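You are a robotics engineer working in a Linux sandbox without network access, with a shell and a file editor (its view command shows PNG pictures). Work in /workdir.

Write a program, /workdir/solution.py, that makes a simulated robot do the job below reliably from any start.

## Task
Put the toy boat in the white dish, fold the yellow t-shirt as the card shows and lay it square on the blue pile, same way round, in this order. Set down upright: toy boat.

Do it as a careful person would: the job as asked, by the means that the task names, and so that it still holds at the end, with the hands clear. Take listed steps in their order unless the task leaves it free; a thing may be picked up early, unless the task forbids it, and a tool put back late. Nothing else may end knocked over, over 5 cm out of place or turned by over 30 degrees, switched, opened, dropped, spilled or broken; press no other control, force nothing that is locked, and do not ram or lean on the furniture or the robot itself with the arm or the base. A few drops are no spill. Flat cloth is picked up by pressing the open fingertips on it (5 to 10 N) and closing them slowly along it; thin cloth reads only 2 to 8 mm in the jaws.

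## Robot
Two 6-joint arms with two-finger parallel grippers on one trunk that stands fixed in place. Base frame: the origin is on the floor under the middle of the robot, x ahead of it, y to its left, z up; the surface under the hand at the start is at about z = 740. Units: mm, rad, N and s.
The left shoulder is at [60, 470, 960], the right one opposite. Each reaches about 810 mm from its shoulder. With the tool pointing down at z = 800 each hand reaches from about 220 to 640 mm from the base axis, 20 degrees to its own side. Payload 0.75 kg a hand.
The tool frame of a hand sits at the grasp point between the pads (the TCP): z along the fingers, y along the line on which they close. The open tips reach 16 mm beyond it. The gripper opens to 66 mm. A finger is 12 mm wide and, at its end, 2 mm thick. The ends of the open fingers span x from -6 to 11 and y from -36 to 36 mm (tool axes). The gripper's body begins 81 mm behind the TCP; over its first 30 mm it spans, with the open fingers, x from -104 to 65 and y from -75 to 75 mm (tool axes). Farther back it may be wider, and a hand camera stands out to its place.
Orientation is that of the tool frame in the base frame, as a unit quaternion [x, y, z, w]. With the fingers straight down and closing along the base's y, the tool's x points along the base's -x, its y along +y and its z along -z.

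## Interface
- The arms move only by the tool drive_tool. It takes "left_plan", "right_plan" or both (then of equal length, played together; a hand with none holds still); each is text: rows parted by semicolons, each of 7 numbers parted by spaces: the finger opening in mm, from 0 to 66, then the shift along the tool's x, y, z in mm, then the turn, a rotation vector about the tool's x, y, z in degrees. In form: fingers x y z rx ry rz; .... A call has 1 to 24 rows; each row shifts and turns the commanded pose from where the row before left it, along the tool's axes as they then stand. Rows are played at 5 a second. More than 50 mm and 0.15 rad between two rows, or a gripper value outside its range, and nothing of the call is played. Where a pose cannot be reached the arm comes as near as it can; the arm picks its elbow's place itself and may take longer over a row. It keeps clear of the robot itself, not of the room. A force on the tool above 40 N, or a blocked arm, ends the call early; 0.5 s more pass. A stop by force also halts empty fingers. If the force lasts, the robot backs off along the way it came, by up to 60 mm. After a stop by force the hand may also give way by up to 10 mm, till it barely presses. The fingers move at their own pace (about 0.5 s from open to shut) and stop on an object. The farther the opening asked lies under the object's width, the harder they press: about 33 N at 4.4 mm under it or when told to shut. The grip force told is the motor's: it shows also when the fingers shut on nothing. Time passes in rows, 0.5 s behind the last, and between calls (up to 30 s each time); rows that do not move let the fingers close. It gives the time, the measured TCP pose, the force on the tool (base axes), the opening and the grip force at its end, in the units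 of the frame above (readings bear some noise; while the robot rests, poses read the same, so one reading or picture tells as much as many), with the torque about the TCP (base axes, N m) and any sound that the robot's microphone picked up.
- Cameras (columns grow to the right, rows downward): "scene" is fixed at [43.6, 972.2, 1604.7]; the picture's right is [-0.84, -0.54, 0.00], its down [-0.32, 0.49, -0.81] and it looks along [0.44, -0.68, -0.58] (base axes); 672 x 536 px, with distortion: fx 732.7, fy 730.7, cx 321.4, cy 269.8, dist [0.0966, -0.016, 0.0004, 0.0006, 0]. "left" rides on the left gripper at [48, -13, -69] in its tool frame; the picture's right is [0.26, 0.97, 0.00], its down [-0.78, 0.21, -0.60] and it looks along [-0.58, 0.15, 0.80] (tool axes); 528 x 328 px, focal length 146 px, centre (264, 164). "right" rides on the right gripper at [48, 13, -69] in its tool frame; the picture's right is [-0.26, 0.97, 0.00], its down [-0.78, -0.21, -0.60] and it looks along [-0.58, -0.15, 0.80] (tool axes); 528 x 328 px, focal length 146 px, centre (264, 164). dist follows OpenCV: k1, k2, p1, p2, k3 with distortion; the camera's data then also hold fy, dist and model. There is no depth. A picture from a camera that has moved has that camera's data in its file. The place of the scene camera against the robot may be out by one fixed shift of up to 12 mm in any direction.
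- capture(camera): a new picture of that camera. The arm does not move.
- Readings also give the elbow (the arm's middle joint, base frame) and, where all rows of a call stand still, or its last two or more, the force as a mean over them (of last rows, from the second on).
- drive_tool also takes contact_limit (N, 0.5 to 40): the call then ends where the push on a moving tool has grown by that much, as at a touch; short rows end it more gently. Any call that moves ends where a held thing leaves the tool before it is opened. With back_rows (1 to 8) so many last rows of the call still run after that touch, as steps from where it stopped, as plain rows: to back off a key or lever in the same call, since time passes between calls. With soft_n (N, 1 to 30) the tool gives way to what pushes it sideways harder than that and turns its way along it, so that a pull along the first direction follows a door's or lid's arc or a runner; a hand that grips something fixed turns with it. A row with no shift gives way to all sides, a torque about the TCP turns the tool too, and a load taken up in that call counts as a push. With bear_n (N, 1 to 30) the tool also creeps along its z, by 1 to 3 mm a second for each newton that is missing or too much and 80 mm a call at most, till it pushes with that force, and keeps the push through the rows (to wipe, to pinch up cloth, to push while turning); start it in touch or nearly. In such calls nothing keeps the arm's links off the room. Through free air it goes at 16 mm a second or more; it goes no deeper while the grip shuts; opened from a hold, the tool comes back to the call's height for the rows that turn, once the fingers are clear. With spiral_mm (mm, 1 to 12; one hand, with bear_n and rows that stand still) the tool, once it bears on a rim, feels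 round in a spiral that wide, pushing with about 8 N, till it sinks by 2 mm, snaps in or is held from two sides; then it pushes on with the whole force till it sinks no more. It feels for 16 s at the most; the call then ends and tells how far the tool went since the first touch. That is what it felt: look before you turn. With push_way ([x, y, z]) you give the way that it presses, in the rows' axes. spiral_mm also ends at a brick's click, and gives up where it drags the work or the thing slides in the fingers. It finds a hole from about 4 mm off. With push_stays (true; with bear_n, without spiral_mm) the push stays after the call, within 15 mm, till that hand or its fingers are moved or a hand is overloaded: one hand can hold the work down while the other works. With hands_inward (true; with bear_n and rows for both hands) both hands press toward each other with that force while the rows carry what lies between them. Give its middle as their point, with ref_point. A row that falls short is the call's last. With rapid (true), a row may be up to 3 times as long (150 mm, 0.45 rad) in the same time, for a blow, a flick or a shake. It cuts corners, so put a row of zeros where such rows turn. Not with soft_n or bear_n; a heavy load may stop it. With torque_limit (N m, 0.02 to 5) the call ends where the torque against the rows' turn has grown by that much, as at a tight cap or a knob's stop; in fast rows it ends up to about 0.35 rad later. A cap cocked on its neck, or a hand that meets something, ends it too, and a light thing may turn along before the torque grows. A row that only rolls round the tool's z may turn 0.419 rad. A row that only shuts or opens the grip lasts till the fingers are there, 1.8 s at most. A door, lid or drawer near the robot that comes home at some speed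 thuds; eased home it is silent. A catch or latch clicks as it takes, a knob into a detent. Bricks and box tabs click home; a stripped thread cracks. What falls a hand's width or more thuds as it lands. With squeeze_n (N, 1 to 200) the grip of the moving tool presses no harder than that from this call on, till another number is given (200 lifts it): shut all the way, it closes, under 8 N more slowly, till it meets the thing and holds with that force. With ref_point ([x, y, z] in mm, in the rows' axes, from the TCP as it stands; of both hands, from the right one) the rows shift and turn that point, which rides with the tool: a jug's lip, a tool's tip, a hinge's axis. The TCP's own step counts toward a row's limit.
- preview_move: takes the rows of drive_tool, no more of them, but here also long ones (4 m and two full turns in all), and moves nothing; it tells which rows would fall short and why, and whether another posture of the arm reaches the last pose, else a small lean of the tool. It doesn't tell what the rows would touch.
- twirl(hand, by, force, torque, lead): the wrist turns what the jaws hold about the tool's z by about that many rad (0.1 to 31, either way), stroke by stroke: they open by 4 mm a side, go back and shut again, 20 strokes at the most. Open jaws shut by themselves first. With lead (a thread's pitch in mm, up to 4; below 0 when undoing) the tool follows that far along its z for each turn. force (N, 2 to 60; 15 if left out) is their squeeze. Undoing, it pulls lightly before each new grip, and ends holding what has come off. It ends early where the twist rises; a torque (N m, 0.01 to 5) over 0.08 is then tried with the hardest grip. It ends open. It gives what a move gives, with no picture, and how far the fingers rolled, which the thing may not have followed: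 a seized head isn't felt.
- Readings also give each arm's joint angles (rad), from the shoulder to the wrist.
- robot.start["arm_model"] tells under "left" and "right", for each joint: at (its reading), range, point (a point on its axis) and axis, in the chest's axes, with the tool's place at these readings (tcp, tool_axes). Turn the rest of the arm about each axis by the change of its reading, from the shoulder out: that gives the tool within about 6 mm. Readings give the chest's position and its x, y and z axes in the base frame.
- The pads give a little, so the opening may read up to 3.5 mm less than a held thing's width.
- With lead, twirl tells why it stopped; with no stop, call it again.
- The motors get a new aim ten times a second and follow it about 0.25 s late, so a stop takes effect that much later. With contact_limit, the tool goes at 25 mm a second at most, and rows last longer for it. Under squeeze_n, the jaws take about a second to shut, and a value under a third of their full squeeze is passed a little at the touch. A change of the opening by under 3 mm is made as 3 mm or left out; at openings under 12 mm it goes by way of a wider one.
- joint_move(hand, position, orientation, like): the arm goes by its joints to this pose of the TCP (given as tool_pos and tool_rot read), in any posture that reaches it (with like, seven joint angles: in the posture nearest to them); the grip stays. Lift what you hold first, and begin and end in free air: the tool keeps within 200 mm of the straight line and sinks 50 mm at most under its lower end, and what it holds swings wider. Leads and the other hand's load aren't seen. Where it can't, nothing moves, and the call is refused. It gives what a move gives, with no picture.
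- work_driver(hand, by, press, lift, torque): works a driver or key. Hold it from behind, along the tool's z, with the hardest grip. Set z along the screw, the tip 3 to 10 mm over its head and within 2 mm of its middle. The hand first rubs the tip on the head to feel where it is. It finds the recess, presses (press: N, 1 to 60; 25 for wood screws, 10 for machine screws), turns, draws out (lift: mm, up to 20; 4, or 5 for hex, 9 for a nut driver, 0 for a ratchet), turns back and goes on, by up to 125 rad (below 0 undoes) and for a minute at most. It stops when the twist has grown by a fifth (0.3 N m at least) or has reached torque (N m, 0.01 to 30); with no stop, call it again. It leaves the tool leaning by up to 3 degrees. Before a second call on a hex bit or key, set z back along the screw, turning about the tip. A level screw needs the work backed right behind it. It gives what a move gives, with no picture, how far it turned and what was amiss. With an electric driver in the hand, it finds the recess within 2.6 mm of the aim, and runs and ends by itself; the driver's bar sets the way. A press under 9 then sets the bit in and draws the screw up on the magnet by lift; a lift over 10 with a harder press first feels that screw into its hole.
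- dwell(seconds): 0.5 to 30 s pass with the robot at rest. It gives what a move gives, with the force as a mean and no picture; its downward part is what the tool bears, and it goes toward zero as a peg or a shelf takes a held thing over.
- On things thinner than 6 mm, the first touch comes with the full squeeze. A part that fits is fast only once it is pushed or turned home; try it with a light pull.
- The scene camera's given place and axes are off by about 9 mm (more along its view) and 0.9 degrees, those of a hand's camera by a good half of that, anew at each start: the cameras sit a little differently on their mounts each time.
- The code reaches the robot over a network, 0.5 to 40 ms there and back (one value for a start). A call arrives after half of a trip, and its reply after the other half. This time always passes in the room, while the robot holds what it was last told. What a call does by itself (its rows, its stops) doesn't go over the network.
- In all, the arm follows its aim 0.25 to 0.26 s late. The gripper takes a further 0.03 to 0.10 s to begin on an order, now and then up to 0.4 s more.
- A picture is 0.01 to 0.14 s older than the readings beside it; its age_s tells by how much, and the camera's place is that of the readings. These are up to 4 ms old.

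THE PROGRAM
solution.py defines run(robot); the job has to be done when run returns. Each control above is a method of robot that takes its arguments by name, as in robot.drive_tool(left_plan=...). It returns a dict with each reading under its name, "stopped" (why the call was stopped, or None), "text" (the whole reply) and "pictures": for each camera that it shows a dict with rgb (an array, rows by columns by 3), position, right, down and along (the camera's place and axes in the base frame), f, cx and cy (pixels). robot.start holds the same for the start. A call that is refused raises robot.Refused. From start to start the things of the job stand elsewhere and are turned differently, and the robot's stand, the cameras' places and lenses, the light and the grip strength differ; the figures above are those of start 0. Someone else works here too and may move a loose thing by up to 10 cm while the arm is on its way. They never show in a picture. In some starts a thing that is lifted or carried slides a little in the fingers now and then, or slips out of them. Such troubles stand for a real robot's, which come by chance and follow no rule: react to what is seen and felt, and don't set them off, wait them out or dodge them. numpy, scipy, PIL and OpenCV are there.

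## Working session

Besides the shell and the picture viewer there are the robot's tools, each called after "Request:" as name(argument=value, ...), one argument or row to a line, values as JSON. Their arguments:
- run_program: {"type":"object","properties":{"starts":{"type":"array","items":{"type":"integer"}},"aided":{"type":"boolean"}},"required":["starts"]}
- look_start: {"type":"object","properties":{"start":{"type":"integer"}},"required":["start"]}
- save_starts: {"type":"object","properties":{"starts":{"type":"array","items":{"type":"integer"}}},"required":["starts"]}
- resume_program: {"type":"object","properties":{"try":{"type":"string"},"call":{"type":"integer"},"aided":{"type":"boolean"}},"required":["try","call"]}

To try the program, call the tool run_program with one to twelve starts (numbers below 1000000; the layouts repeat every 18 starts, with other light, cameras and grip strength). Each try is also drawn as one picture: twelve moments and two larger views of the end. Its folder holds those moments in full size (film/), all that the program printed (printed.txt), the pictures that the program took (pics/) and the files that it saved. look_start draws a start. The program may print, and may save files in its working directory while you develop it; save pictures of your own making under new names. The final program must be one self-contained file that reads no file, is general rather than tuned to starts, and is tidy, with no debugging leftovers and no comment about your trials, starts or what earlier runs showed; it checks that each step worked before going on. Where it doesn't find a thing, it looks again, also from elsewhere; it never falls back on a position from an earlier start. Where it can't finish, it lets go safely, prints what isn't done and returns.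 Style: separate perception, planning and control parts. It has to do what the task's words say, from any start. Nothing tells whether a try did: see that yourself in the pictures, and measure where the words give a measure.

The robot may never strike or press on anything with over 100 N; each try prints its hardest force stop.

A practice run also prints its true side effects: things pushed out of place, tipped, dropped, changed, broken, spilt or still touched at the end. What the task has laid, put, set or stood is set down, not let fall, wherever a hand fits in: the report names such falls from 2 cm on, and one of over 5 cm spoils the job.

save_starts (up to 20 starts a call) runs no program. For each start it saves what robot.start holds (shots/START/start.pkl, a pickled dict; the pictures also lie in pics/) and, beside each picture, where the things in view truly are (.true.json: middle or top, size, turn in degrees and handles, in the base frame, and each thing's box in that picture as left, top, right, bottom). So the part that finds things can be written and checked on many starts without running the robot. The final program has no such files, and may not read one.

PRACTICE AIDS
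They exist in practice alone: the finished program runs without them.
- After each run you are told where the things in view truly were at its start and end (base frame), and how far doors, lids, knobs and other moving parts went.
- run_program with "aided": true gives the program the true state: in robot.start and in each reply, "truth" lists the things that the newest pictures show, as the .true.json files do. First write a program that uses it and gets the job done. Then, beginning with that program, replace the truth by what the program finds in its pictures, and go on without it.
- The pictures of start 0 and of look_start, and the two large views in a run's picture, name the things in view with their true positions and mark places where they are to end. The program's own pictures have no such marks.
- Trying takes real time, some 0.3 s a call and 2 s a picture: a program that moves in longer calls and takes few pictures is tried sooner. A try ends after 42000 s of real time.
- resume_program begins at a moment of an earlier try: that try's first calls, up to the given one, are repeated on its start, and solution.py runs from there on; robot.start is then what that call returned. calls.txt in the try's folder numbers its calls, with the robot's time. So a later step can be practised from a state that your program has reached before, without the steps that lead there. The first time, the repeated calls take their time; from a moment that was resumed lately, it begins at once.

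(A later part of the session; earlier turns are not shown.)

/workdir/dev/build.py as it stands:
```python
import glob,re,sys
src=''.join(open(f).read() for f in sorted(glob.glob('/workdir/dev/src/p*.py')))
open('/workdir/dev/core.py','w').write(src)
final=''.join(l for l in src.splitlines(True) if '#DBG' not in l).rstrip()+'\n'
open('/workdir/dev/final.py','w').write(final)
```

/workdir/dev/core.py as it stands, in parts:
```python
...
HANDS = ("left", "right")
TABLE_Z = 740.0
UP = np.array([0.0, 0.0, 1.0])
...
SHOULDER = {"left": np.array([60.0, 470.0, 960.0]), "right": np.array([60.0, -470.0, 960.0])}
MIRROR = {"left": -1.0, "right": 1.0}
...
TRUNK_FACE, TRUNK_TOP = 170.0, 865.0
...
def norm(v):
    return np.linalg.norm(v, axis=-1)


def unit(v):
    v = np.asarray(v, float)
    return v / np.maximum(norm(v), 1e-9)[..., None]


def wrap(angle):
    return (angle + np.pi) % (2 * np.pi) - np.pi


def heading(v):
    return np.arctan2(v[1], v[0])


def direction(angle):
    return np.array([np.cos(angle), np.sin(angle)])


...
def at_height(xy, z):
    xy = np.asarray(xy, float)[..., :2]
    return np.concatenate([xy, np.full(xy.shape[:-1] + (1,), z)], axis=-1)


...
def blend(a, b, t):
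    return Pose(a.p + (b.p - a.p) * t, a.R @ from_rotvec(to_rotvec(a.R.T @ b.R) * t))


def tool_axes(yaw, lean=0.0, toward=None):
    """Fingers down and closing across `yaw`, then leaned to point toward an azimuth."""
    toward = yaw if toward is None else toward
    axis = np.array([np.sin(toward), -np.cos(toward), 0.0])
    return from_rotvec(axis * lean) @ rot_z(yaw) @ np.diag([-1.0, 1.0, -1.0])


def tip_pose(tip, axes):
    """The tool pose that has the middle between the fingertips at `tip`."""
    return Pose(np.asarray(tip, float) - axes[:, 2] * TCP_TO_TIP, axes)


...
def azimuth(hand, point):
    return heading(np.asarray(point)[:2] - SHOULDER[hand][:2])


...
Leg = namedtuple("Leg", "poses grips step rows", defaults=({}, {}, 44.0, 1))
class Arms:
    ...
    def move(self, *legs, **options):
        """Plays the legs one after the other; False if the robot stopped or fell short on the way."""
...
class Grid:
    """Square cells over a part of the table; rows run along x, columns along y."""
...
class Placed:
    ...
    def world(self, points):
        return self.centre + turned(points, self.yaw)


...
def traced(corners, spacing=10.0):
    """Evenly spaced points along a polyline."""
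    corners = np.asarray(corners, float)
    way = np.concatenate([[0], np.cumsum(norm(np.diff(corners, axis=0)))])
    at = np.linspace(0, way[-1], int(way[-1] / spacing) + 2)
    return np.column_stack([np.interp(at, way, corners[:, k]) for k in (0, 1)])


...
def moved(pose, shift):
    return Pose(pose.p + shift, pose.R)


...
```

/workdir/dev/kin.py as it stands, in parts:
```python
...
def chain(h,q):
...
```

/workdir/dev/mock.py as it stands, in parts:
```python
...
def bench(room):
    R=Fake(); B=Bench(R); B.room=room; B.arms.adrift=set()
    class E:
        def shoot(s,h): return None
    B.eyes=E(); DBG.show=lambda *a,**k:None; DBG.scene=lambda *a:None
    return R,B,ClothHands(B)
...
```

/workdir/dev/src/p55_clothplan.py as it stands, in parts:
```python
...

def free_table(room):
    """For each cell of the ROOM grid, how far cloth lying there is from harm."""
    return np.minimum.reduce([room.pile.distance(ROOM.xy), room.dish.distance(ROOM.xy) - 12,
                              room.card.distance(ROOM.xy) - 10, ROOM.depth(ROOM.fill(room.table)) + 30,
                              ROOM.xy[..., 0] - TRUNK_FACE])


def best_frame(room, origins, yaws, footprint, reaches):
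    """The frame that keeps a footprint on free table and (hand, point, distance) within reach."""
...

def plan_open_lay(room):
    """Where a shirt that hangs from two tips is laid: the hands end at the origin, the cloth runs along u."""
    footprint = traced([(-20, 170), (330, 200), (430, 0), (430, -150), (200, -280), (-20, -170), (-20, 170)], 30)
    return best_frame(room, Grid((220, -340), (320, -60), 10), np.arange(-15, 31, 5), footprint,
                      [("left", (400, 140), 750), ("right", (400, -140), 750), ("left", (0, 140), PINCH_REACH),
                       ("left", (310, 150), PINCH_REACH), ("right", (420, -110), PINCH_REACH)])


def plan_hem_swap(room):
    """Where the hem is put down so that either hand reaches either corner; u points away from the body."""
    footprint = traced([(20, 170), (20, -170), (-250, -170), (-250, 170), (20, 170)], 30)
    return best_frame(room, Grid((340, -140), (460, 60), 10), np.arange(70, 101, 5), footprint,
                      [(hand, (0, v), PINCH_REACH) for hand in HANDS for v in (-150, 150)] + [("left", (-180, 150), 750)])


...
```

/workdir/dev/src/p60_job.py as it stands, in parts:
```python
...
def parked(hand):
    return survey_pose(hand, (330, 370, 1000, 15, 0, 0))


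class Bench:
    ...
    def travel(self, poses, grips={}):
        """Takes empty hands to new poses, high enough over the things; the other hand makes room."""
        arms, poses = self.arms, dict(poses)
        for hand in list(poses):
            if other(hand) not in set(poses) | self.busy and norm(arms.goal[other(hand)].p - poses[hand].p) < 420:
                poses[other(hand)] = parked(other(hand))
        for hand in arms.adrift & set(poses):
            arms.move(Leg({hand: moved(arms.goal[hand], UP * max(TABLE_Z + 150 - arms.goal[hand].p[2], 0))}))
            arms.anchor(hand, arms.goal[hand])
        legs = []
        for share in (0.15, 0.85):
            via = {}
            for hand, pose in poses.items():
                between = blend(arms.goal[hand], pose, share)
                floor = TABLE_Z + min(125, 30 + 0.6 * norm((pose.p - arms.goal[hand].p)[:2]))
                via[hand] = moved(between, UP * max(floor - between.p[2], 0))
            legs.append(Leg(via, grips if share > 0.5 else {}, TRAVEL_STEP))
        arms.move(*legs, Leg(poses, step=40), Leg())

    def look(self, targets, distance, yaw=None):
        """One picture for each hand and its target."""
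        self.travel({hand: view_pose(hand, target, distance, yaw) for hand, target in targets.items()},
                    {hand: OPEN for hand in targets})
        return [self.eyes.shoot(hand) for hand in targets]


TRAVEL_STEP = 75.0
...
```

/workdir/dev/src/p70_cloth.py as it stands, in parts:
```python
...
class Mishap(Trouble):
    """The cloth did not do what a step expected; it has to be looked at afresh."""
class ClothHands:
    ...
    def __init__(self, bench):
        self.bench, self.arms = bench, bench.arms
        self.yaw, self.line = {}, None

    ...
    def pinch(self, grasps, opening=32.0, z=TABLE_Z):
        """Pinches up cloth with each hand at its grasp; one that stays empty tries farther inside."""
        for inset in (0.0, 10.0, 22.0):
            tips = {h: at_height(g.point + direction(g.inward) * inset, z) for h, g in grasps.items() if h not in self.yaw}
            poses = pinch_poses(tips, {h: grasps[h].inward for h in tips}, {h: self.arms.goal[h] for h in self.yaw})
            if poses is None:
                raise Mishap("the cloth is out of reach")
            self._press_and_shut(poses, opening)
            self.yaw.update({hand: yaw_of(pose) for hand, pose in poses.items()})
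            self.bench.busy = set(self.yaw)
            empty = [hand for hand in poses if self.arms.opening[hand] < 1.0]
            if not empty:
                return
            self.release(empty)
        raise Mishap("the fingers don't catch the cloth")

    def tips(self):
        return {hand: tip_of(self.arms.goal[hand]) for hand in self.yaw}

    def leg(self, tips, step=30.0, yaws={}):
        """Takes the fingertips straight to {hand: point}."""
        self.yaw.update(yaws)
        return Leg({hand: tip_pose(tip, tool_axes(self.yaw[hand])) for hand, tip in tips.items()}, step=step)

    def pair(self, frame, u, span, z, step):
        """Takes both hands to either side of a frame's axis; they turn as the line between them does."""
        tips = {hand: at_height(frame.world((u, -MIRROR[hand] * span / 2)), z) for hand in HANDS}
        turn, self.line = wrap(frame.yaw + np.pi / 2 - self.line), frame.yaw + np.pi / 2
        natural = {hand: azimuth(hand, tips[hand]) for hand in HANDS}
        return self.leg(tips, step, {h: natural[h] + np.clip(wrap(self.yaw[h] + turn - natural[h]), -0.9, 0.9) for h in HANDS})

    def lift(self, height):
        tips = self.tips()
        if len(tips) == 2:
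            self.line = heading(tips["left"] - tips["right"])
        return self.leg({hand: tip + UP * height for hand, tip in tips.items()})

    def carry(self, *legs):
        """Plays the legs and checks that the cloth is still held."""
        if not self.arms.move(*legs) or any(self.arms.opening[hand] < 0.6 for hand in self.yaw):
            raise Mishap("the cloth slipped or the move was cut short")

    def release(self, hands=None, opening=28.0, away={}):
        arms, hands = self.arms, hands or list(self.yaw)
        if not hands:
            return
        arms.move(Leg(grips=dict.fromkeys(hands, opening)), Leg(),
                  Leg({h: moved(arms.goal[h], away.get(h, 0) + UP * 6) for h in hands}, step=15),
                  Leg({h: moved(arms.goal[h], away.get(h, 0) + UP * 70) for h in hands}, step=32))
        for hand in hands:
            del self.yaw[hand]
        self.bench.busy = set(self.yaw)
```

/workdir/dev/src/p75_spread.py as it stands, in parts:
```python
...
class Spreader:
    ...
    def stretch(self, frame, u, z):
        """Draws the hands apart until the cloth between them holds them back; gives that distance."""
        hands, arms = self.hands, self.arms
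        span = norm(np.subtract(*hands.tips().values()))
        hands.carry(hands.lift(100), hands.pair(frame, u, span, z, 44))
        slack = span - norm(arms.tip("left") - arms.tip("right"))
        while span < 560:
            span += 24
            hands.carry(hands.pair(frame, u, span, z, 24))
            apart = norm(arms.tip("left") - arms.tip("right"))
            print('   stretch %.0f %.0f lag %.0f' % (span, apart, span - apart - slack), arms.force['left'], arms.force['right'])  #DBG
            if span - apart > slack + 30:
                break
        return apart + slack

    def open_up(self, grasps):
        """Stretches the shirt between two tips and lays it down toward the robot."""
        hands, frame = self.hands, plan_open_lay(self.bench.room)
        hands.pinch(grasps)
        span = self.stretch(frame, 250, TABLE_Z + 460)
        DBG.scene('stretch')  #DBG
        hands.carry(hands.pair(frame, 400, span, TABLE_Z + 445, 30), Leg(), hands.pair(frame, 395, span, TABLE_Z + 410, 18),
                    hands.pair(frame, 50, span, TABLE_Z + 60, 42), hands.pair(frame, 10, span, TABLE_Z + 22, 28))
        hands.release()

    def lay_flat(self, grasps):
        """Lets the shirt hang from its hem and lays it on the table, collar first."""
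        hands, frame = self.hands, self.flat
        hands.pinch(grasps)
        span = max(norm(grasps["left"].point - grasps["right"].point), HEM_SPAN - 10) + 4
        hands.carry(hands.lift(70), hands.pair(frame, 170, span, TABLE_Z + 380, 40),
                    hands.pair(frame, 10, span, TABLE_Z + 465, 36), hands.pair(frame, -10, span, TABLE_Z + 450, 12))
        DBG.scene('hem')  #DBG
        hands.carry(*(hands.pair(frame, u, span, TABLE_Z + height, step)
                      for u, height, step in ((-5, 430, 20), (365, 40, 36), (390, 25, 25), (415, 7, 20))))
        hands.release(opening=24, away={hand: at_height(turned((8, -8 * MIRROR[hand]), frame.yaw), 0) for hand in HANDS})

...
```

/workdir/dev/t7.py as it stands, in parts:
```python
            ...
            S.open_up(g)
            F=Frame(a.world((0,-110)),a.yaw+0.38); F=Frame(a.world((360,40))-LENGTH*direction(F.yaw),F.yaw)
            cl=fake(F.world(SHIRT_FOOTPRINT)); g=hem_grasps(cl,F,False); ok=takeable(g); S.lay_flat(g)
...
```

```bash
cd /workdir/dev; python3 - <<'E'
p='/workdir/dev/src/p55_clothplan.py'; s=open(p).read()
a=s.index('def plan_open_lay'); b=s.index('def plan_hem_swap')
s=s[:a]+'''def plan_open_lay(room):
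    """Where a shirt that hangs from two tips first touches the table; it is laid from there along -u."""
    footprint = traced([(-340, 150), (-100, 185), (10, -110), (-200, -230), (-340, -150)], 30)
    return best_frame(room, Grid((480, -280), (660, 0), 10), np.arange(-15, 31, 5), footprint,
                      [("left", (0, 140), 735), ("right", (0, -140), 735)])


'''+s[b:]
s=s.replace('''def free_table(''','''def reach_at(z):
    """How far from its shoulder's axis a hand brings its fingertips at this height."""
    return np.interp(z - TABLE_Z, [0, 160, 260, 360, 460, 520], [717, 747, 747, 736, 711, 688])


def shift_into_reach(tips):
    """The same small shift added to all of {hand: point}, so that the hands get there."""
    shift = np.zeros(3)
    for _ in range(20):
        for hand, tip in tips.items():
            out = (tip + shift - SHOULDER[hand])[:2]
            shift[:2] -= unit(out) * max(norm(out) - reach_at(tip[2]), 0)
            shift[0] += max(215 - (tip + shift)[0], 0) * (tip[2] < TRUNK_TOP + 20)
    return {hand: tip + shift for hand, tip in tips.items()}


def free_table(''')
open(p,'w').write(s)
p='/workdir/dev/src/p70_cloth.py'; s=open(p).read()
s=s.replace("tips = {hand: at_height(frame.world((u, -MIRROR[hand] * span / 2)), z) for hand in HANDS}","tips = shift_into_reach({hand: at_height(frame.world((u, -MIRROR[hand] * span / 2)), z) for hand in HANDS})")
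open(p,'w').write(s)
p='/workdir/dev/src/p75_spread.py'; s=open(p).read()
s=s.replace("self.stretch(frame, 250, TABLE_Z + 460)","self.stretch(frame, -150, TABLE_Z + 460)")
s=s.replace('''        hands.carry(hands.pair(frame, 400, span, TABLE_Z + 445, 30), Leg(), hands.pair(frame, 395, span, TABLE_Z + 410, 18),
                    hands.pair(frame, 50, span, TABLE_Z + 60, 42), hands.pair(frame, 10, span, TABLE_Z + 22, 28))
''','''        hands.carry(*(hands.pair(frame, u, span, TABLE_Z + height, step)
                      for u, height, step in ((-10, 440, 30), (0, 405, 12), (-270, 130, 42), (-370, 25, 36))))
''')
open(p,'w').write(s)
p='/workdir/dev/src/p60_job.py'; s=open(p).read()
a=s.index('        legs = []\n        for share in (0.15'); b=s.index('    def look(')
s=s[:a]+'''        try:
            self._hop(poses, grips)
        except OutOfReach:
            self._hop({hand: parked(hand) for hand in poses}, {})
            self._hop(poses, grips)

    def _hop(self, poses, grips):
        arms, legs = self.arms, []
        for share in (0.15, 0.85):
            via = {}
            for hand, pose in poses.items():
                between = blend(arms.goal[hand], pose, share)
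                floor = TABLE_Z + min(125, 30 + 0.6 * norm((pose.p - arms.goal[hand].p)[:2]))
                via[hand] = moved(between, UP * max(floor - between.p[2], 0))
            legs.append(Leg(via, grips if share > 0.5 else {}, TRAVEL_STEP))
        arms.move(*legs, Leg(poses, step=40), Leg())

'''+s[b:]
open(p,'w').write(s)
E
sed -i 's/a.world((360,40))/a.world((-50,20))/' t7.py; python3 build.py; python3 t7.py 2>&1 | sed 's/array//g' | cut -c1-200 | head -60
```

```text
0 [(([610., -60.]), 15), (([390.,   0.]), 90)] [28, 69, 38] True t 66 held 29 near 21 1.2 ^^^^^^^^^^^^^^^^^^^^^^^^^^^^^^^^^^^^^^^^^^^^^^^^^^^^^^
  File "/workdir/dev/core.py", line 1322, in carry
    if not self.arms.move(*legs) or any(self.arms.opening[hand] < 0.6 for hand in self.yaw):
           ~~~~~~~~~~~~~~^^^^^^^
  File "/workdir/dev/core.py", line 316, in move
    rows = self._interpolate(legs, "rapid" in options)
  File "/workdir/dev/core.py", line 308, in _interpolate
    raise OutOfReach("a move would make the hands meet")
core.OutOfReach: a move would make the hands meet
T [0, 0, 0, 0, 0, 6, 28, 28]
  shut 1.5 ('left', 3.0, 0, ([531.9,  -2.7, 740. ]), ([-0. , -0. , -0.5])) ('right', 3.0, 0, ([248.1,  -2.7, 740. ]), ([ 0. , -0. , -0.5]))
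HANDS MEET [35, 41, 46, 25, 7, 0, 0, 0, 0, 0, 3, 20, 41, 73, 108, 115, 122, 130, 138, 146, 154, 152, 151, 150]

1 [(([610., -60.]), 10), (([390.,   0.]), 90)] [28, 72, 38] True t 67 held 29 near 21 1.1 ^^^^^^^^^^^^^^^^^^^^^^^^^^^^^^^^^^^^^^^^^^^^^^^^^^^^^^
  File "/workdir/dev/core.py", line 1322, in carry
    if not self.arms.move(*legs) or any(self.arms.opening[hand] < 0.6 for hand in self.yaw):
           ~~~~~~~~~~~~~~^^^^^^^
  File "/workdir/dev/core.py", line 316, in move
    rows = self._interpolate(legs, "rapid" in options)
  File "/workdir/dev/core.py", line 308, in _interpolate
    raise OutOfReach("a move would make the hands meet")
core.OutOfReach: a move would make the hands meet
T [0, 0, 0, 0, 0, 6, 28, 28]
  shut 1.5 ('left', 3.0, 0, ([531.9,  -2.7, 740. ]), ([-0. , -0. , -0.5])) ('right', 3.0, 0, ([248.1,  -2.7, 740. ]), ([ 0. , -0. , -0.5]))
HANDS MEET [35, 41, 46, 25, 7, 0, 0, 0, 0, 0, 3, 20, 41, 73, 108, 115, 122, 130, 138, 146, 154, 152, 151, 150]

2 [(([610., -90.]), 20), (([390.,   0.]), 90)] [24, 64, 38] True t 67 held 29 near 21 1.2 ^^^^^^^^^^^^^^^^^^^^^^^^^^^^^^^^^^^^^^^^^^^^^^^^^^^^^^
  File "/workdir/dev/core.py", line 1322, in carry
    if not self.arms.move(*legs) or any(self.arms.opening[hand] < 0.6 for hand in self.yaw):
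           ~~~~~~~~~~~~~~^^^^^^^
  File "/workdir/dev/core.py", line 316, in move
    rows = self._interpolate(legs, "rapid" in options)
  File "/workdir/dev/core.py", line 308, in _interpolate
    raise OutOfReach("a move would make the hands meet")
core.OutOfReach: a move would make the hands meet
0, 0, 0, 0, 0, 6, 28, 28]
  shut 1.5 ('left', 3.0, 0, ([531.9,  -2.7, 740. ]), ([-0. , -0. , -0.5])) ('right', 3.0, 0, ([248.1,  -2.7, 740. ]), ([ 0. , -0. , -0.5]))
HANDS MEET [35, 41, 46, 25, 8, 0, 0, 0, 0, 0, 0, 4, 18, 47, 80, 114, 122, 131, 139, 147, 156, 164, 165, 165, 166]

3 [(([ 590., -140.]), 20), (([370., -30.]), 90)] [-4, 43, 25] True t 67 held 30 near 21 1.3 ^^^^^^^^^^^^^^^^^^^^^^^^^^^^^^^^^^^^^^^^^^^^^^^^^^^^^^
  File "/workdir/dev/core.py", line 1322, in carry
    if not self.arms.move(*legs) or any(self.arms.opening[hand] < 0.6 for hand in self.yaw):
           ~~~~~~~~~~~~~~^^^^^^^
  File "/workdir/dev/core.py", line 316, in move
    rows = self._interpolate(legs, "rapid" in options)
  File "/workdir/dev/core.py", line 308, in _interpolate
    raise OutOfReach("a move would make the hands meet")
core.OutOfReach: a move would make the hands meet
 0, 0, 0, 0, 15, 39, 39]
  shut 1.5 ('left', 3.0, 0, ([511.9, -32.7, 740. ]), ([ 0. , -0. , -0.5])) ('right', 3.0, 0, ([228.1, -32.7, 740. ]), ([ 0. , -0. , -0.5]))
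HANDS MEET [33, 32, 28, 11, 0, 0, 0, 0, 0, 0, 0, 8, 36, 68, 100, 135, 143, 150, 158, 166, 174, 177, 178, 180, 180]

4 [(([ 570., -140.]), 15), (([380., -40.]), 90)] [-11, 32, 16] True t 66 held 29 near 27 1.2 ^^^^^^^^^^^^^^^^^^^^^^^^^^^^^^^^^^^^^^^^^^^^^^^^^^^^^^
  File "/workdir/dev/core.py", line 1322, in carry
    if not self.arms.move(*legs) or any(self.arms.opening[hand] < 0.6 for hand in self.yaw):
           ~~~~~~~~~~~~~~^^^^^^^
  File "/workdir/dev/core.py", line 316, in move
    rows = self._interpolate(legs, "rapid" in options)
  File "/workdir/dev/core.py", line 308, in _interpolate
    raise OutOfReach("a move would make the hands meet")
```

```bash
cd /workdir/dev; python3 - <<'E'
p='/workdir/dev/src/p70_cloth.py'; s=open(p).read()
a=s.index('    def tips('); b=s.index('    def release(')
s=s[:a]+'''    def leg(self, tips, step=30.0, yaws={}):
        """Takes the fingertips straight to {hand: point}."""
        self.yaw.update(yaws)
        self.tips.update(tips)
        return [Leg({hand: tip_pose(tip, tool_axes(self.yaw[hand])) for hand, tip in tips.items()}, step=step)]

    def lift(self, height):
        return self.leg({hand: self.tips[hand] + UP * height for hand in self.yaw})

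    def pair(self, frame, u, span, z, step):
        """Takes both hands to either side of a frame's axis, turning them about their middle."""
        middle, apart = (self.tips["left"] + self.tips["right"]) / 2, self.tips["left"] - self.tips["right"]
        turn = wrap(frame.yaw + np.pi / 2 - heading(apart))
        pieces, legs = int(abs(turn) / 0.35) + 1, []
        for t in np.arange(1, pieces + 1) / pieces:
            half = at_height(direction(heading(apart) + turn * t), 0) * (norm(apart) * (1 - t) + span * t) / 2
            centre = middle * (1 - t) + at_height(frame.world((u, 0)), z) * t
            tips = shift_into_reach({"left": centre + half, "right": centre - half})
            natural = {hand: azimuth(hand, tips[hand]) for hand in HANDS}
            legs += self.leg(tips, step, {h: natural[h] + np.clip(wrap(self.yaw[h] + turn / pieces - natural[h]), -0.9, 0.9)
                                          for h in HANDS})
        return legs

    def carry(self, *ways):
        """Plays lists of legs and checks that the cloth is still held."""
        if not self.arms.move(*itertools.chain(*ways)) or any(self.arms.opening[hand] < 0.6 for hand in self.yaw):
            raise Mishap("the cloth slipped or the move was cut short")

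'''+s[b:]
s=s.replace("self.yaw, self.line = {}, None","self.yaw, self.tips = {}, {}")
s=s.replace("            self.bench.busy = set(self.yaw)\n            empty","            self.tips.update(tips)\n            self.bench.busy = set(self.yaw)\n            empty")
open(p,'w').write(s)
p='/workdir/dev/src/p75_spread.py'; s=open(p).read()
s=s.replace('norm(np.subtract(*hands.tips().values()))','norm(hands.tips["left"] - hands.tips["right"])')
open(p,'w').write(s)
E
python3 build.py; python3 t7.py 2>&1 | sed 's/array//g' | cut -c1-200 | head -60
```

```text
0 [(([610., -60.]), 15), (([390.,   0.]), 90)] [28, 69, 38] True t 80 held 41 near 18 1.4 
1 [(([610., -60.]), 10), (([390.,   0.]), 90)] [28, 72, 38] True t 81 held 42 near 18 1.4 
2 [(([610., -90.]), 20), (([390.,   0.]), 90)] [24, 64, 38] True t 80 held 41 near 18 1.3 
3 [(([ 590., -140.]), 20), (([370., -30.]), 90)] [-4, 43, 25] True t 82 held 43 near 13 1.4 
4 [(([ 570., -140.]), 15), (([380., -40.]), 90)] [-11, 32, 16] True t 80 held 42 near 24 1.3 
5 [(([600., -40.]), 5), (([390.,   0.]), 90)] [28, 75, 38] True t 80 held 41 near 18 1.3 
6 [(([610., -90.]), 25), (([390.,   0.]), 90)] [23, 63, 37] True t 81 held 42 near 18 1.3 
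7 [(([600., -20.]), 0), (([390.,   0.]), 90)] [28, 83, 38] True t 81 held 42 near 18 1.3 
8 [(([600., -30.]), 0), (([390.,   0.]), 90)] [28, 81, 38] True t 81 held 42 near 18 1.3 
9 [(([610., -60.]), 10), (([390.,   0.]), 90)] [28, 72, 38] True t 81 held 42 near 18 1.0 
10 [(([610., -40.]), 10), (([390.,   0.]), 90)] [28, 74, 38] True t 81 held 42 near 18 1.3 
11 [(([610., -90.]), 20), (([380., -10.]), 90)] [18, 64, 34] True t 80 held 41 near 12 1.3 
12 [(([580., -90.]), 5), (([390.,   0.]), 90)] [17, 56, 38] True t 81 held 42 near 18 1.4 
13 [(([610., -60.]), 10), (([390.,   0.]), 90)] [28, 71, 38] True t 81 held 42 near 18 1.3 
14 [(([ 620., -110.]), 30), (([390., -20.]), 90)] [5, 51, 25] True t 80 held 42 near 24 1.3 
15 [(([610., -40.]), 10), (([390.,   0.]), 90)] [28, 74, 38] True t 81 held 42 near 18 1.3 
16 [(([600., -90.]), 15), (([390.,   0.]), 90)] [21, 60, 38] True t 80 held 41 near 18 1.3 
17 [(([600., -30.]), 5), (([390.,   0.]), 90)] [28, 76, 38] True t 80 held 41 near 18 1.3 
```

```bash
cd /workdir; ls; ls dev dev/src; wc -l dev/src/*; cat solution.py
```

```text
dev
pics
runs
shots
solution.py
start0
dev:
__pycache__
bot.py
build.py
core.py
exp.py
final.py
fitm.py
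fold1.py
fric.py
fric2.py
harness.py
kin.py
lay1.py
mm.py
mock.py
mont.py
o.sh
rooms.pkl
rooms.py
sfm.py
src
t1.py
t2.py
t3.py
t4.py
t5.py
t6.py
t7.py
t8.py
tcal.py
tmos.py
viz.py

dev/src:
p00_head.py
p10_kin.py
p20_control.py
p30_calib.py
p40_see.py
p45_find.py
p47_shirt.py
p50_plan.py
p55_clothplan.py
p60_job.py
p70_cloth.py
p75_spread.py
   29 dev/src/p00_head.py
  186 dev/src/p10_kin.py
  148 dev/src/p20_control.py
  118 dev/src/p30_calib.py
  119 dev/src/p40_see.py
  164 dev/src/p45_find.py
  111 dev/src/p47_shirt.py
  155 dev/src/p50_plan.py
   81 dev/src/p55_clothplan.py
  142 dev/src/p60_job.py
   86 dev/src/p70_cloth.py
  123 dev/src/p75_spread.py
 1462 total
import sys; sys.path.insert(0,'/workdir/dev')
from exp import *
def run(robot):
    R=Spy(robot)
    def d(p,**k):
        r=R.drive_tool(right_plan=p,**k); R.say(p[:60],k,r['right_opening'],r['right_grasp_force'],r['right_tool_pos'],r['right_wrist_force'],r['text'][r['text'].find('chest axes')+60:][:300])
    d(';'.join('%d 0 0 -0.3 0 0 0'%o for o in (24,16,8,0,0)))
    d('0 0 0 -10 0 0 0;0 0 0 -10 0 0 0')
    d('0 0 0 0 0 0 0')
```

```bash
cd /workdir/dev; cat src/p00_head.py src/p10_kin.py src/p20_control.py
```

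```text
"""Put the toy boat in the dish, then fold the yellow t-shirt and lay it on the blue pile.

Parts: geometry and kinematics, control, perception, planning, and the job's steps.
Lengths are in mm, angles in rad, positions in the robot's base frame.
"""
import itertools
from collections import namedtuple

import cv2
import numpy as np
from scipy import ndimage
from scipy.optimize import least_squares
from scipy.spatial import cKDTree
from scipy.spatial.transform import Rotation

class DBG: pass  #DBG
HANDS = ("left", "right")
TABLE_Z = 740.0
UP = np.array([0.0, 0.0, 1.0])


class Trouble(Exception):
    """A step of the job could not be done."""


class OutOfReach(Trouble):
    """A planned move leads where an arm cannot go."""


# ======================================================================================
# Geometry and kinematics
# ======================================================================================

SHOULDER = {"left": np.array([60.0, 470.0, 960.0]), "right": np.array([60.0, -470.0, 960.0])}
MIRROR = {"left": -1.0, "right": 1.0}
UPPER_ARM = np.array([60.0, 0.0, 300.0])
UPPER_ARM_LOWEST = 1.385
FOREARM = 300.0
WRIST_TO_TCP = 199.7
TCP_TO_TIP, TIP_TO_BODY = 16.0, 97.0
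TRUNK_FACE, TRUNK_TOP = 170.0, 865.0
JOINT_LOW = np.array([-3.05, -1.81, 0.2, -3.05, -1.83, -3.05])
JOINT_HIGH = np.array([3.05, 1.22, 3.10, 3.05, 2.19, 3.05])

Pose = namedtuple("Pose", "p R")


def other(hand):
    return "left" if hand == "right" else "right"


def norm(v):
    return np.linalg.norm(v, axis=-1)


def unit(v):
    v = np.asarray(v, float)
    return v / np.maximum(norm(v), 1e-9)[..., None]


def wrap(angle):
    return (angle + np.pi) % (2 * np.pi) - np.pi


def heading(v):
    return np.arctan2(v[1], v[0])


def direction(angle):
    return np.array([np.cos(angle), np.sin(angle)])


def left_of(v):
    return np.array([-v[1], v[0]])


def at_height(xy, z):
    xy = np.asarray(xy, float)[..., :2]
    return np.concatenate([xy, np.full(xy.shape[:-1] + (1,), z)], axis=-1)


def rot_y(angle):
    c, s = np.cos(angle), np.sin(angle)
    return np.array([[c, 0, s], [0, 1, 0], [-s, 0, c]])


def rot_z(angle):
    c, s = np.cos(angle), np.sin(angle)
    return np.array([[c, -s, 0], [s, c, 0], [0, 0, 1]])


def turned(points, angle):
    return np.asarray(points, float) @ rot_z(angle)[:2, :2].T


def from_rotvec(vector):
    return Rotation.from_rotvec(vector).as_matrix()


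def to_rotvec(matrix):
    return Rotation.from_matrix(matrix).as_rotvec()


def blend(a, b, t):
    return Pose(a.p + (b.p - a.p) * t, a.R @ from_rotvec(to_rotvec(a.R.T @ b.R) * t))


def tool_axes(yaw, lean=0.0, toward=None):
    """Fingers down and closing across `yaw`, then leaned to point toward an azimuth."""
    toward = yaw if toward is None else toward
    axis = np.array([np.sin(toward), -np.cos(toward), 0.0])
    return from_rotvec(axis * lean) @ rot_z(yaw) @ np.diag([-1.0, 1.0, -1.0])


def tip_pose(tip, axes):
    """The tool pose that has the middle between the fingertips at `tip`."""
    return Pose(np.asarray(tip, float) - axes[:, 2] * TCP_TO_TIP, axes)


def tip_of(pose):
    return pose.p + pose.R[:, 2] * TCP_TO_TIP


def forward(hand, q):
    sign = MIRROR[hand]
    upper = rot_z(sign * q[0]) @ rot_y(q[1])
    fore = upper @ rot_y(q[2])
    axes = fore @ rot_z(sign * q[3]) @ rot_y(q[4]) @ rot_z(sign * q[5])
    wrist = SHOULDER[hand] + upper @ UPPER_ARM + fore[:, 2] * FOREARM
    return Pose(wrist + axes[:, 2] * WRIST_TO_TCP, axes)


def inverse(hand, pose):
    """Joint angles with the elbow up and the wrist bent down; None when out of reach."""
    sign, upper = MIRROR[hand], norm(UPPER_ARM)
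    crank = np.arctan2(UPPER_ARM[0], UPPER_ARM[2])
    wrist = pose.p - pose.R[:, 2] * WRIST_TO_TCP - SHOULDER[hand]
    span = norm(wrist)
    if not 60 < span < upper + FOREARM:
        return None
    swing = heading(wrist)
    rise = np.arccos((upper ** 2 + span ** 2 - FOREARM ** 2) / (2 * upper * span))
    shoulder = np.arctan2(norm(wrist[:2]), wrist[2]) - rise - crank
    elbow = np.arccos((span ** 2 - upper ** 2 - FOREARM ** 2) / (2 * upper * FOREARM)) + crank
    rest = (rot_z(swing) @ rot_y(shoulder + elbow)).T @ pose.R
    return np.array([sign * swing, shoulder, elbow, sign * np.arctan2(rest[1, 2], rest[0, 2]),
                     np.arccos(np.clip(rest[2, 2], -1, 1)), sign * np.arctan2(rest[2, 1], -rest[2, 0])])


def within_span(hand, pose):
    """Whether shoulder and elbow bring the wrist to this pose with a margin."""
    wrist = pose.p - pose.R[:, 2] * WRIST_TO_TCP - SHOULDER[hand]
    lowest_elbow = np.array([np.sin(UPPER_ARM_LOWEST), np.cos(UPPER_ARM_LOWEST)]) * norm(UPPER_ARM)
    in_plane = np.array([norm(wrist[:2]), wrist[2]])
    return 60 < norm(wrist) < 572 and (in_plane[1] > lowest_elbow[1] or norm(in_plane - lowest_elbow) < FOREARM)


def clear_of_trunk(pose):
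    """Whether the gripper stays off the robot's trunk, a low slab behind the table's edge."""
    tip = tip_of(pose)
    body = tip - pose.R[:, 2] * TIP_TO_BODY
    return tip[2] > TRUNK_TOP or (tip[0] > 205 and body[0] > 268 - 0.3 * (tip[2] - TABLE_Z))


def reachable(hand, pose):
    """Whether the arm takes this pose inside its limits and away from singular postures."""
    if not (within_span(hand, pose) and clear_of_trunk(pose)):
        return False
    q = inverse(hand, pose)
    return bool(np.all(q > JOINT_LOW + 0.1) and np.all(q < JOINT_HIGH - 0.02)
                and 0.3 < q[4] < 2.07 and abs(q[3]) < 1.9 and abs(q[5]) < 2.9)


# The gripper's body, its camera, its fingers and the wrist, as corners of boxes in the tool's axes.
GRIPPER_BOXES = np.array([[[-104, -75, -135], [65, 75, -81]], [[25, -40, -100], [80, 40, -45]],
                          [[-15, -50, -81], [15, 50, -20]], [[-8, -30, -20], [11, 30, 16]],
                          [[-50, -50, -250], [50, 50, -135]]], float)
GRIPPER_POINTS = np.array([point for box in GRIPPER_BOXES for point in itertools.product(*np.linspace(*box, 4).T)])


def hand_gap(a, b):
    """About how much room is left between two grippers at these poses."""
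    def gap(one, two):
        points = (one.p + GRIPPER_POINTS @ one.R.T - two.p) @ two.R
        beyond = np.maximum(GRIPPER_BOXES[:, 0] - points[:, None], points[:, None] - GRIPPER_BOXES[:, 1])
        return norm(np.maximum(beyond, 0)).min()

    return 200.0 if norm(a.p - b.p) > 520 else min(gap(a, b), gap(b, a))


def azimuth(hand, point):
    return heading(np.asarray(point)[:2] - SHOULDER[hand][:2])


def leaned(pose, angle, toward):
    """The pose turned about its fingertips, so that it points more toward an azimuth."""
    return tip_pose(tip_of(pose), from_rotvec(np.array([np.sin(toward), -np.cos(toward), 0.0]) * angle) @ pose.R)


def made_reachable(hand, pose):
    """The pose with as little lean added or taken away as lets the arm reach it; None if none does."""
    if reachable(hand, pose):
        return pose
    out = azimuth(hand, tip_of(pose))
    straight_wrist = within_span(hand, pose) and inverse(hand, pose)[4] < 1.2
    for sign in (-1, 1) if straight_wrist else (1, -1):
        for angle in np.arange(0.0, 1.7, 0.02):
            trial = leaned(pose, sign * angle, out)
            for _ in range(20):
                trial = trial if clear_of_trunk(trial) else leaned(trial, 0.04, np.pi)
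            if reachable(hand, trial):
                return trial
    return None


# ======================================================================================
# Control
# ======================================================================================

OPEN, SHUT = 66.0, 0.0
ROWS_PER_CALL = 24
ROW_SHIFT, ROW_TURN = 46.0, 0.135

Leg = namedtuple("Leg", "poses grips step rows", defaults=({}, {}, 44.0, 1))


class Arms:
    """Moves both hands to true poses.

    The robot takes steps relative to its last command, so that command is tracked here.
    `offset` holds the calibrated errors of the joint readings, `push` what is added to
    the commanded joints to overcome their friction. After a stop a hand is `adrift`: its
    command is known only roughly until it is anchored again.
    """

    def __init__(self, robot):
        self.robot = robot
        self.offset = {hand: np.zeros(6) for hand in HANDS}
        self.push = {hand: np.zeros(6) for hand in HANDS}
        self.grip = {hand: OPEN for hand in HANDS}
        self.read, self.opening, self.force = {}, {}, {}
        self.adrift = set(HANDS)
        self._note(robot.start)
        self.command = dict(self.read)
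        self.goal = dict(self.read)

    def _note(self, reply):
        self.time = reply["time_s"]
        for hand in HANDS:
            axes = Rotation.from_quat(reply[hand + "_tool_rot"]).as_matrix()
            self.read[hand] = Pose(np.array(reply[hand + "_tool_pos"], float), axes)
            self.opening[hand] = reply[hand + "_opening"]
            self.force[hand] = np.array(reply[hand + "_wrist_force"], float)

    def _shifted(self, hand, pose, change):
        q = inverse(hand, pose)
        return pose if q is None else forward(hand, q + change)

    def pose(self, hand):
        """Where the tool truly is."""
        return self._shifted(hand, self.read[hand], self.offset[hand])

    def tip(self, hand):
        return tip_of(self.pose(hand))

    def set_offsets(self, offset):
        self.offset = offset
        self.goal = {hand: self._shifted(hand, self.command[hand], offset[hand] - self.push[hand])
                     for hand in HANDS}

    def _row(self, hand, pose, grip):
        last = self.command[hand]
        aim = self._shifted(hand, pose, self.push[hand] - self.offset[hand])
        shift = np.round(last.R.T @ (aim.p - last.p), 2)
        turn = np.round(np.degrees(to_rotvec(last.R.T @ aim.R)), 3)
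        self.command[hand] = Pose(last.p + last.R @ shift, last.R @ from_rotvec(np.radians(turn)))
        return "%.1f %.2f %.2f %.2f %.3f %.3f %.3f" % (grip, *shift, *turn)

    @staticmethod
    def _count_rows(starts, ends, step, turn):
        return int(np.ceil(max([max(norm(ends[h].p - starts[h].p) / step,
                                    norm(to_rotvec(starts[h].R.T @ ends[h].R)) / turn) for h in ends] + [1])))

    @staticmethod
    def _in_reach(poses):
        fixed = {hand: made_reachable(hand, pose) for hand, pose in poses.items()}
        if any(pose is None for pose in fixed.values()):
            print('UNREACHABLE', {h: (tip_of(p), p.R[:, 2]) for h, p in poses.items() if fixed[h] is None})  #DBG
            raise OutOfReach("a move would leave the arms' reach")
        return fixed

    def _interpolate(self, legs, rapid):
        """One (poses, grips) pair for each row; every pose is one that the arm can reach."""
        rows, poses, grips = [], dict(self.goal), dict(self.grip)
        most_shift, most_turn = np.array([ROW_SHIFT, ROW_TURN]) * (3 if rapid else 1)
        for leg in legs:
            starts, ends, grips = dict(poses), self._in_reach(leg.poses), {**grips, **leg.grips}
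            count = max(leg.rows, self._count_rows(starts, ends, leg.step, 0.9 * most_turn))
            for t in np.arange(1, count + 1) / count:
                stop = self._in_reach({hand: blend(starts[hand], ends[hand], t) for hand in ends})
                pieces = self._count_rows(poses, stop, most_shift, most_turn)
                rows += [({**poses, **{hand: blend(poses[hand], stop[hand], part) for hand in stop}}, grips)
                         for part in np.arange(1, pieces + 1) / pieces]
                poses = rows[-1][0]
        least_gap = min(hand_gap(*self.goal.values()), 8.0)
        if any(hand_gap(*poses.values()) < least_gap for poses, _ in rows):
            print('HANDS MEET', [round(hand_gap(*poses.values())) for poses, _ in rows])  #DBG
            raise OutOfReach("a move would make the hands meet")
        return rows

    def move(self, *legs, **options):
        """Plays the legs one after the other; False if the robot stopped or fell short on the way."""
        hands = [h for h in HANDS if any(h in leg.poses or h in leg.grips for leg in legs)]
        if any(leg.step > ROW_SHIFT for leg in legs):
            options["rapid"] = True
        rows = self._interpolate(legs, "rapid" in options)
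        for first in range(0, len(rows), ROWS_PER_CALL):
            part = rows[first:first + ROWS_PER_CALL]
            plans = {hand + "_plan": ";".join(self._row(hand, poses[hand], grips[hand]) for poses, grips in part)
                     for hand in hands}
            reply = self.robot.drive_tool(**plans, **options)
            self._note(reply)
            self.goal, self.grip = part[-1]
            if reply["stopped"] or "out of reach" in reply["text"]:
                print('TEXT', reply["text"][reply["text"].find('chest axes') + 60:][:400].replace('\n', ' / '))  #DBG
                for hand in hands:
                    self._restart_from_reading(hand)
                return False
        return True

    def _restart_from_reading(self, hand):
        self.adrift.add(hand)
        self.command[hand] = self.read[hand]
        self.goal[hand] = self.pose(hand)
        self.push[hand] = np.zeros(6)

    def go(self, poses, step=44.0):
        """A straight move that ends at rest."""
        return self.move(Leg(poses, step=step), Leg())

    def anchor(self, hand, pose):
        """A move in free air to an absolute pose, which makes the tracked command exact."""
        aim = self._shifted(hand, pose, -self.offset[hand])
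        self._note(self.robot.joint_move(hand=hand, position=aim.p.tolist(),
                                         orientation=Rotation.from_matrix(aim.R).as_quat().tolist()))
        self.command[hand], self.goal[hand], self.push[hand] = aim, pose, np.zeros(6)
        self.adrift.discard(hand)

    def settle(self, hands, tolerance=2.0, tries=3):
        """Works off what friction leaves between the goal and the true fingertips."""
        for _ in range(tries):
            off = [h for h in hands if norm(self.tip(h) - tip_of(self.goal[h])) > tolerance]
            if not off:
                return
            for hand in off:
                error = inverse(hand, self.goal[hand]) - inverse(hand, self.pose(hand))
                self.push[hand] = np.clip(self.push[hand] + error, -0.035, 0.035)
            self.move(Leg({hand: self.goal[hand] for hand in off}))

    def capture(self, hand):
        return Shot(hand, self.robot.capture(camera=hand)["pictures"][hand], self.read[hand], self.opening[hand])
```

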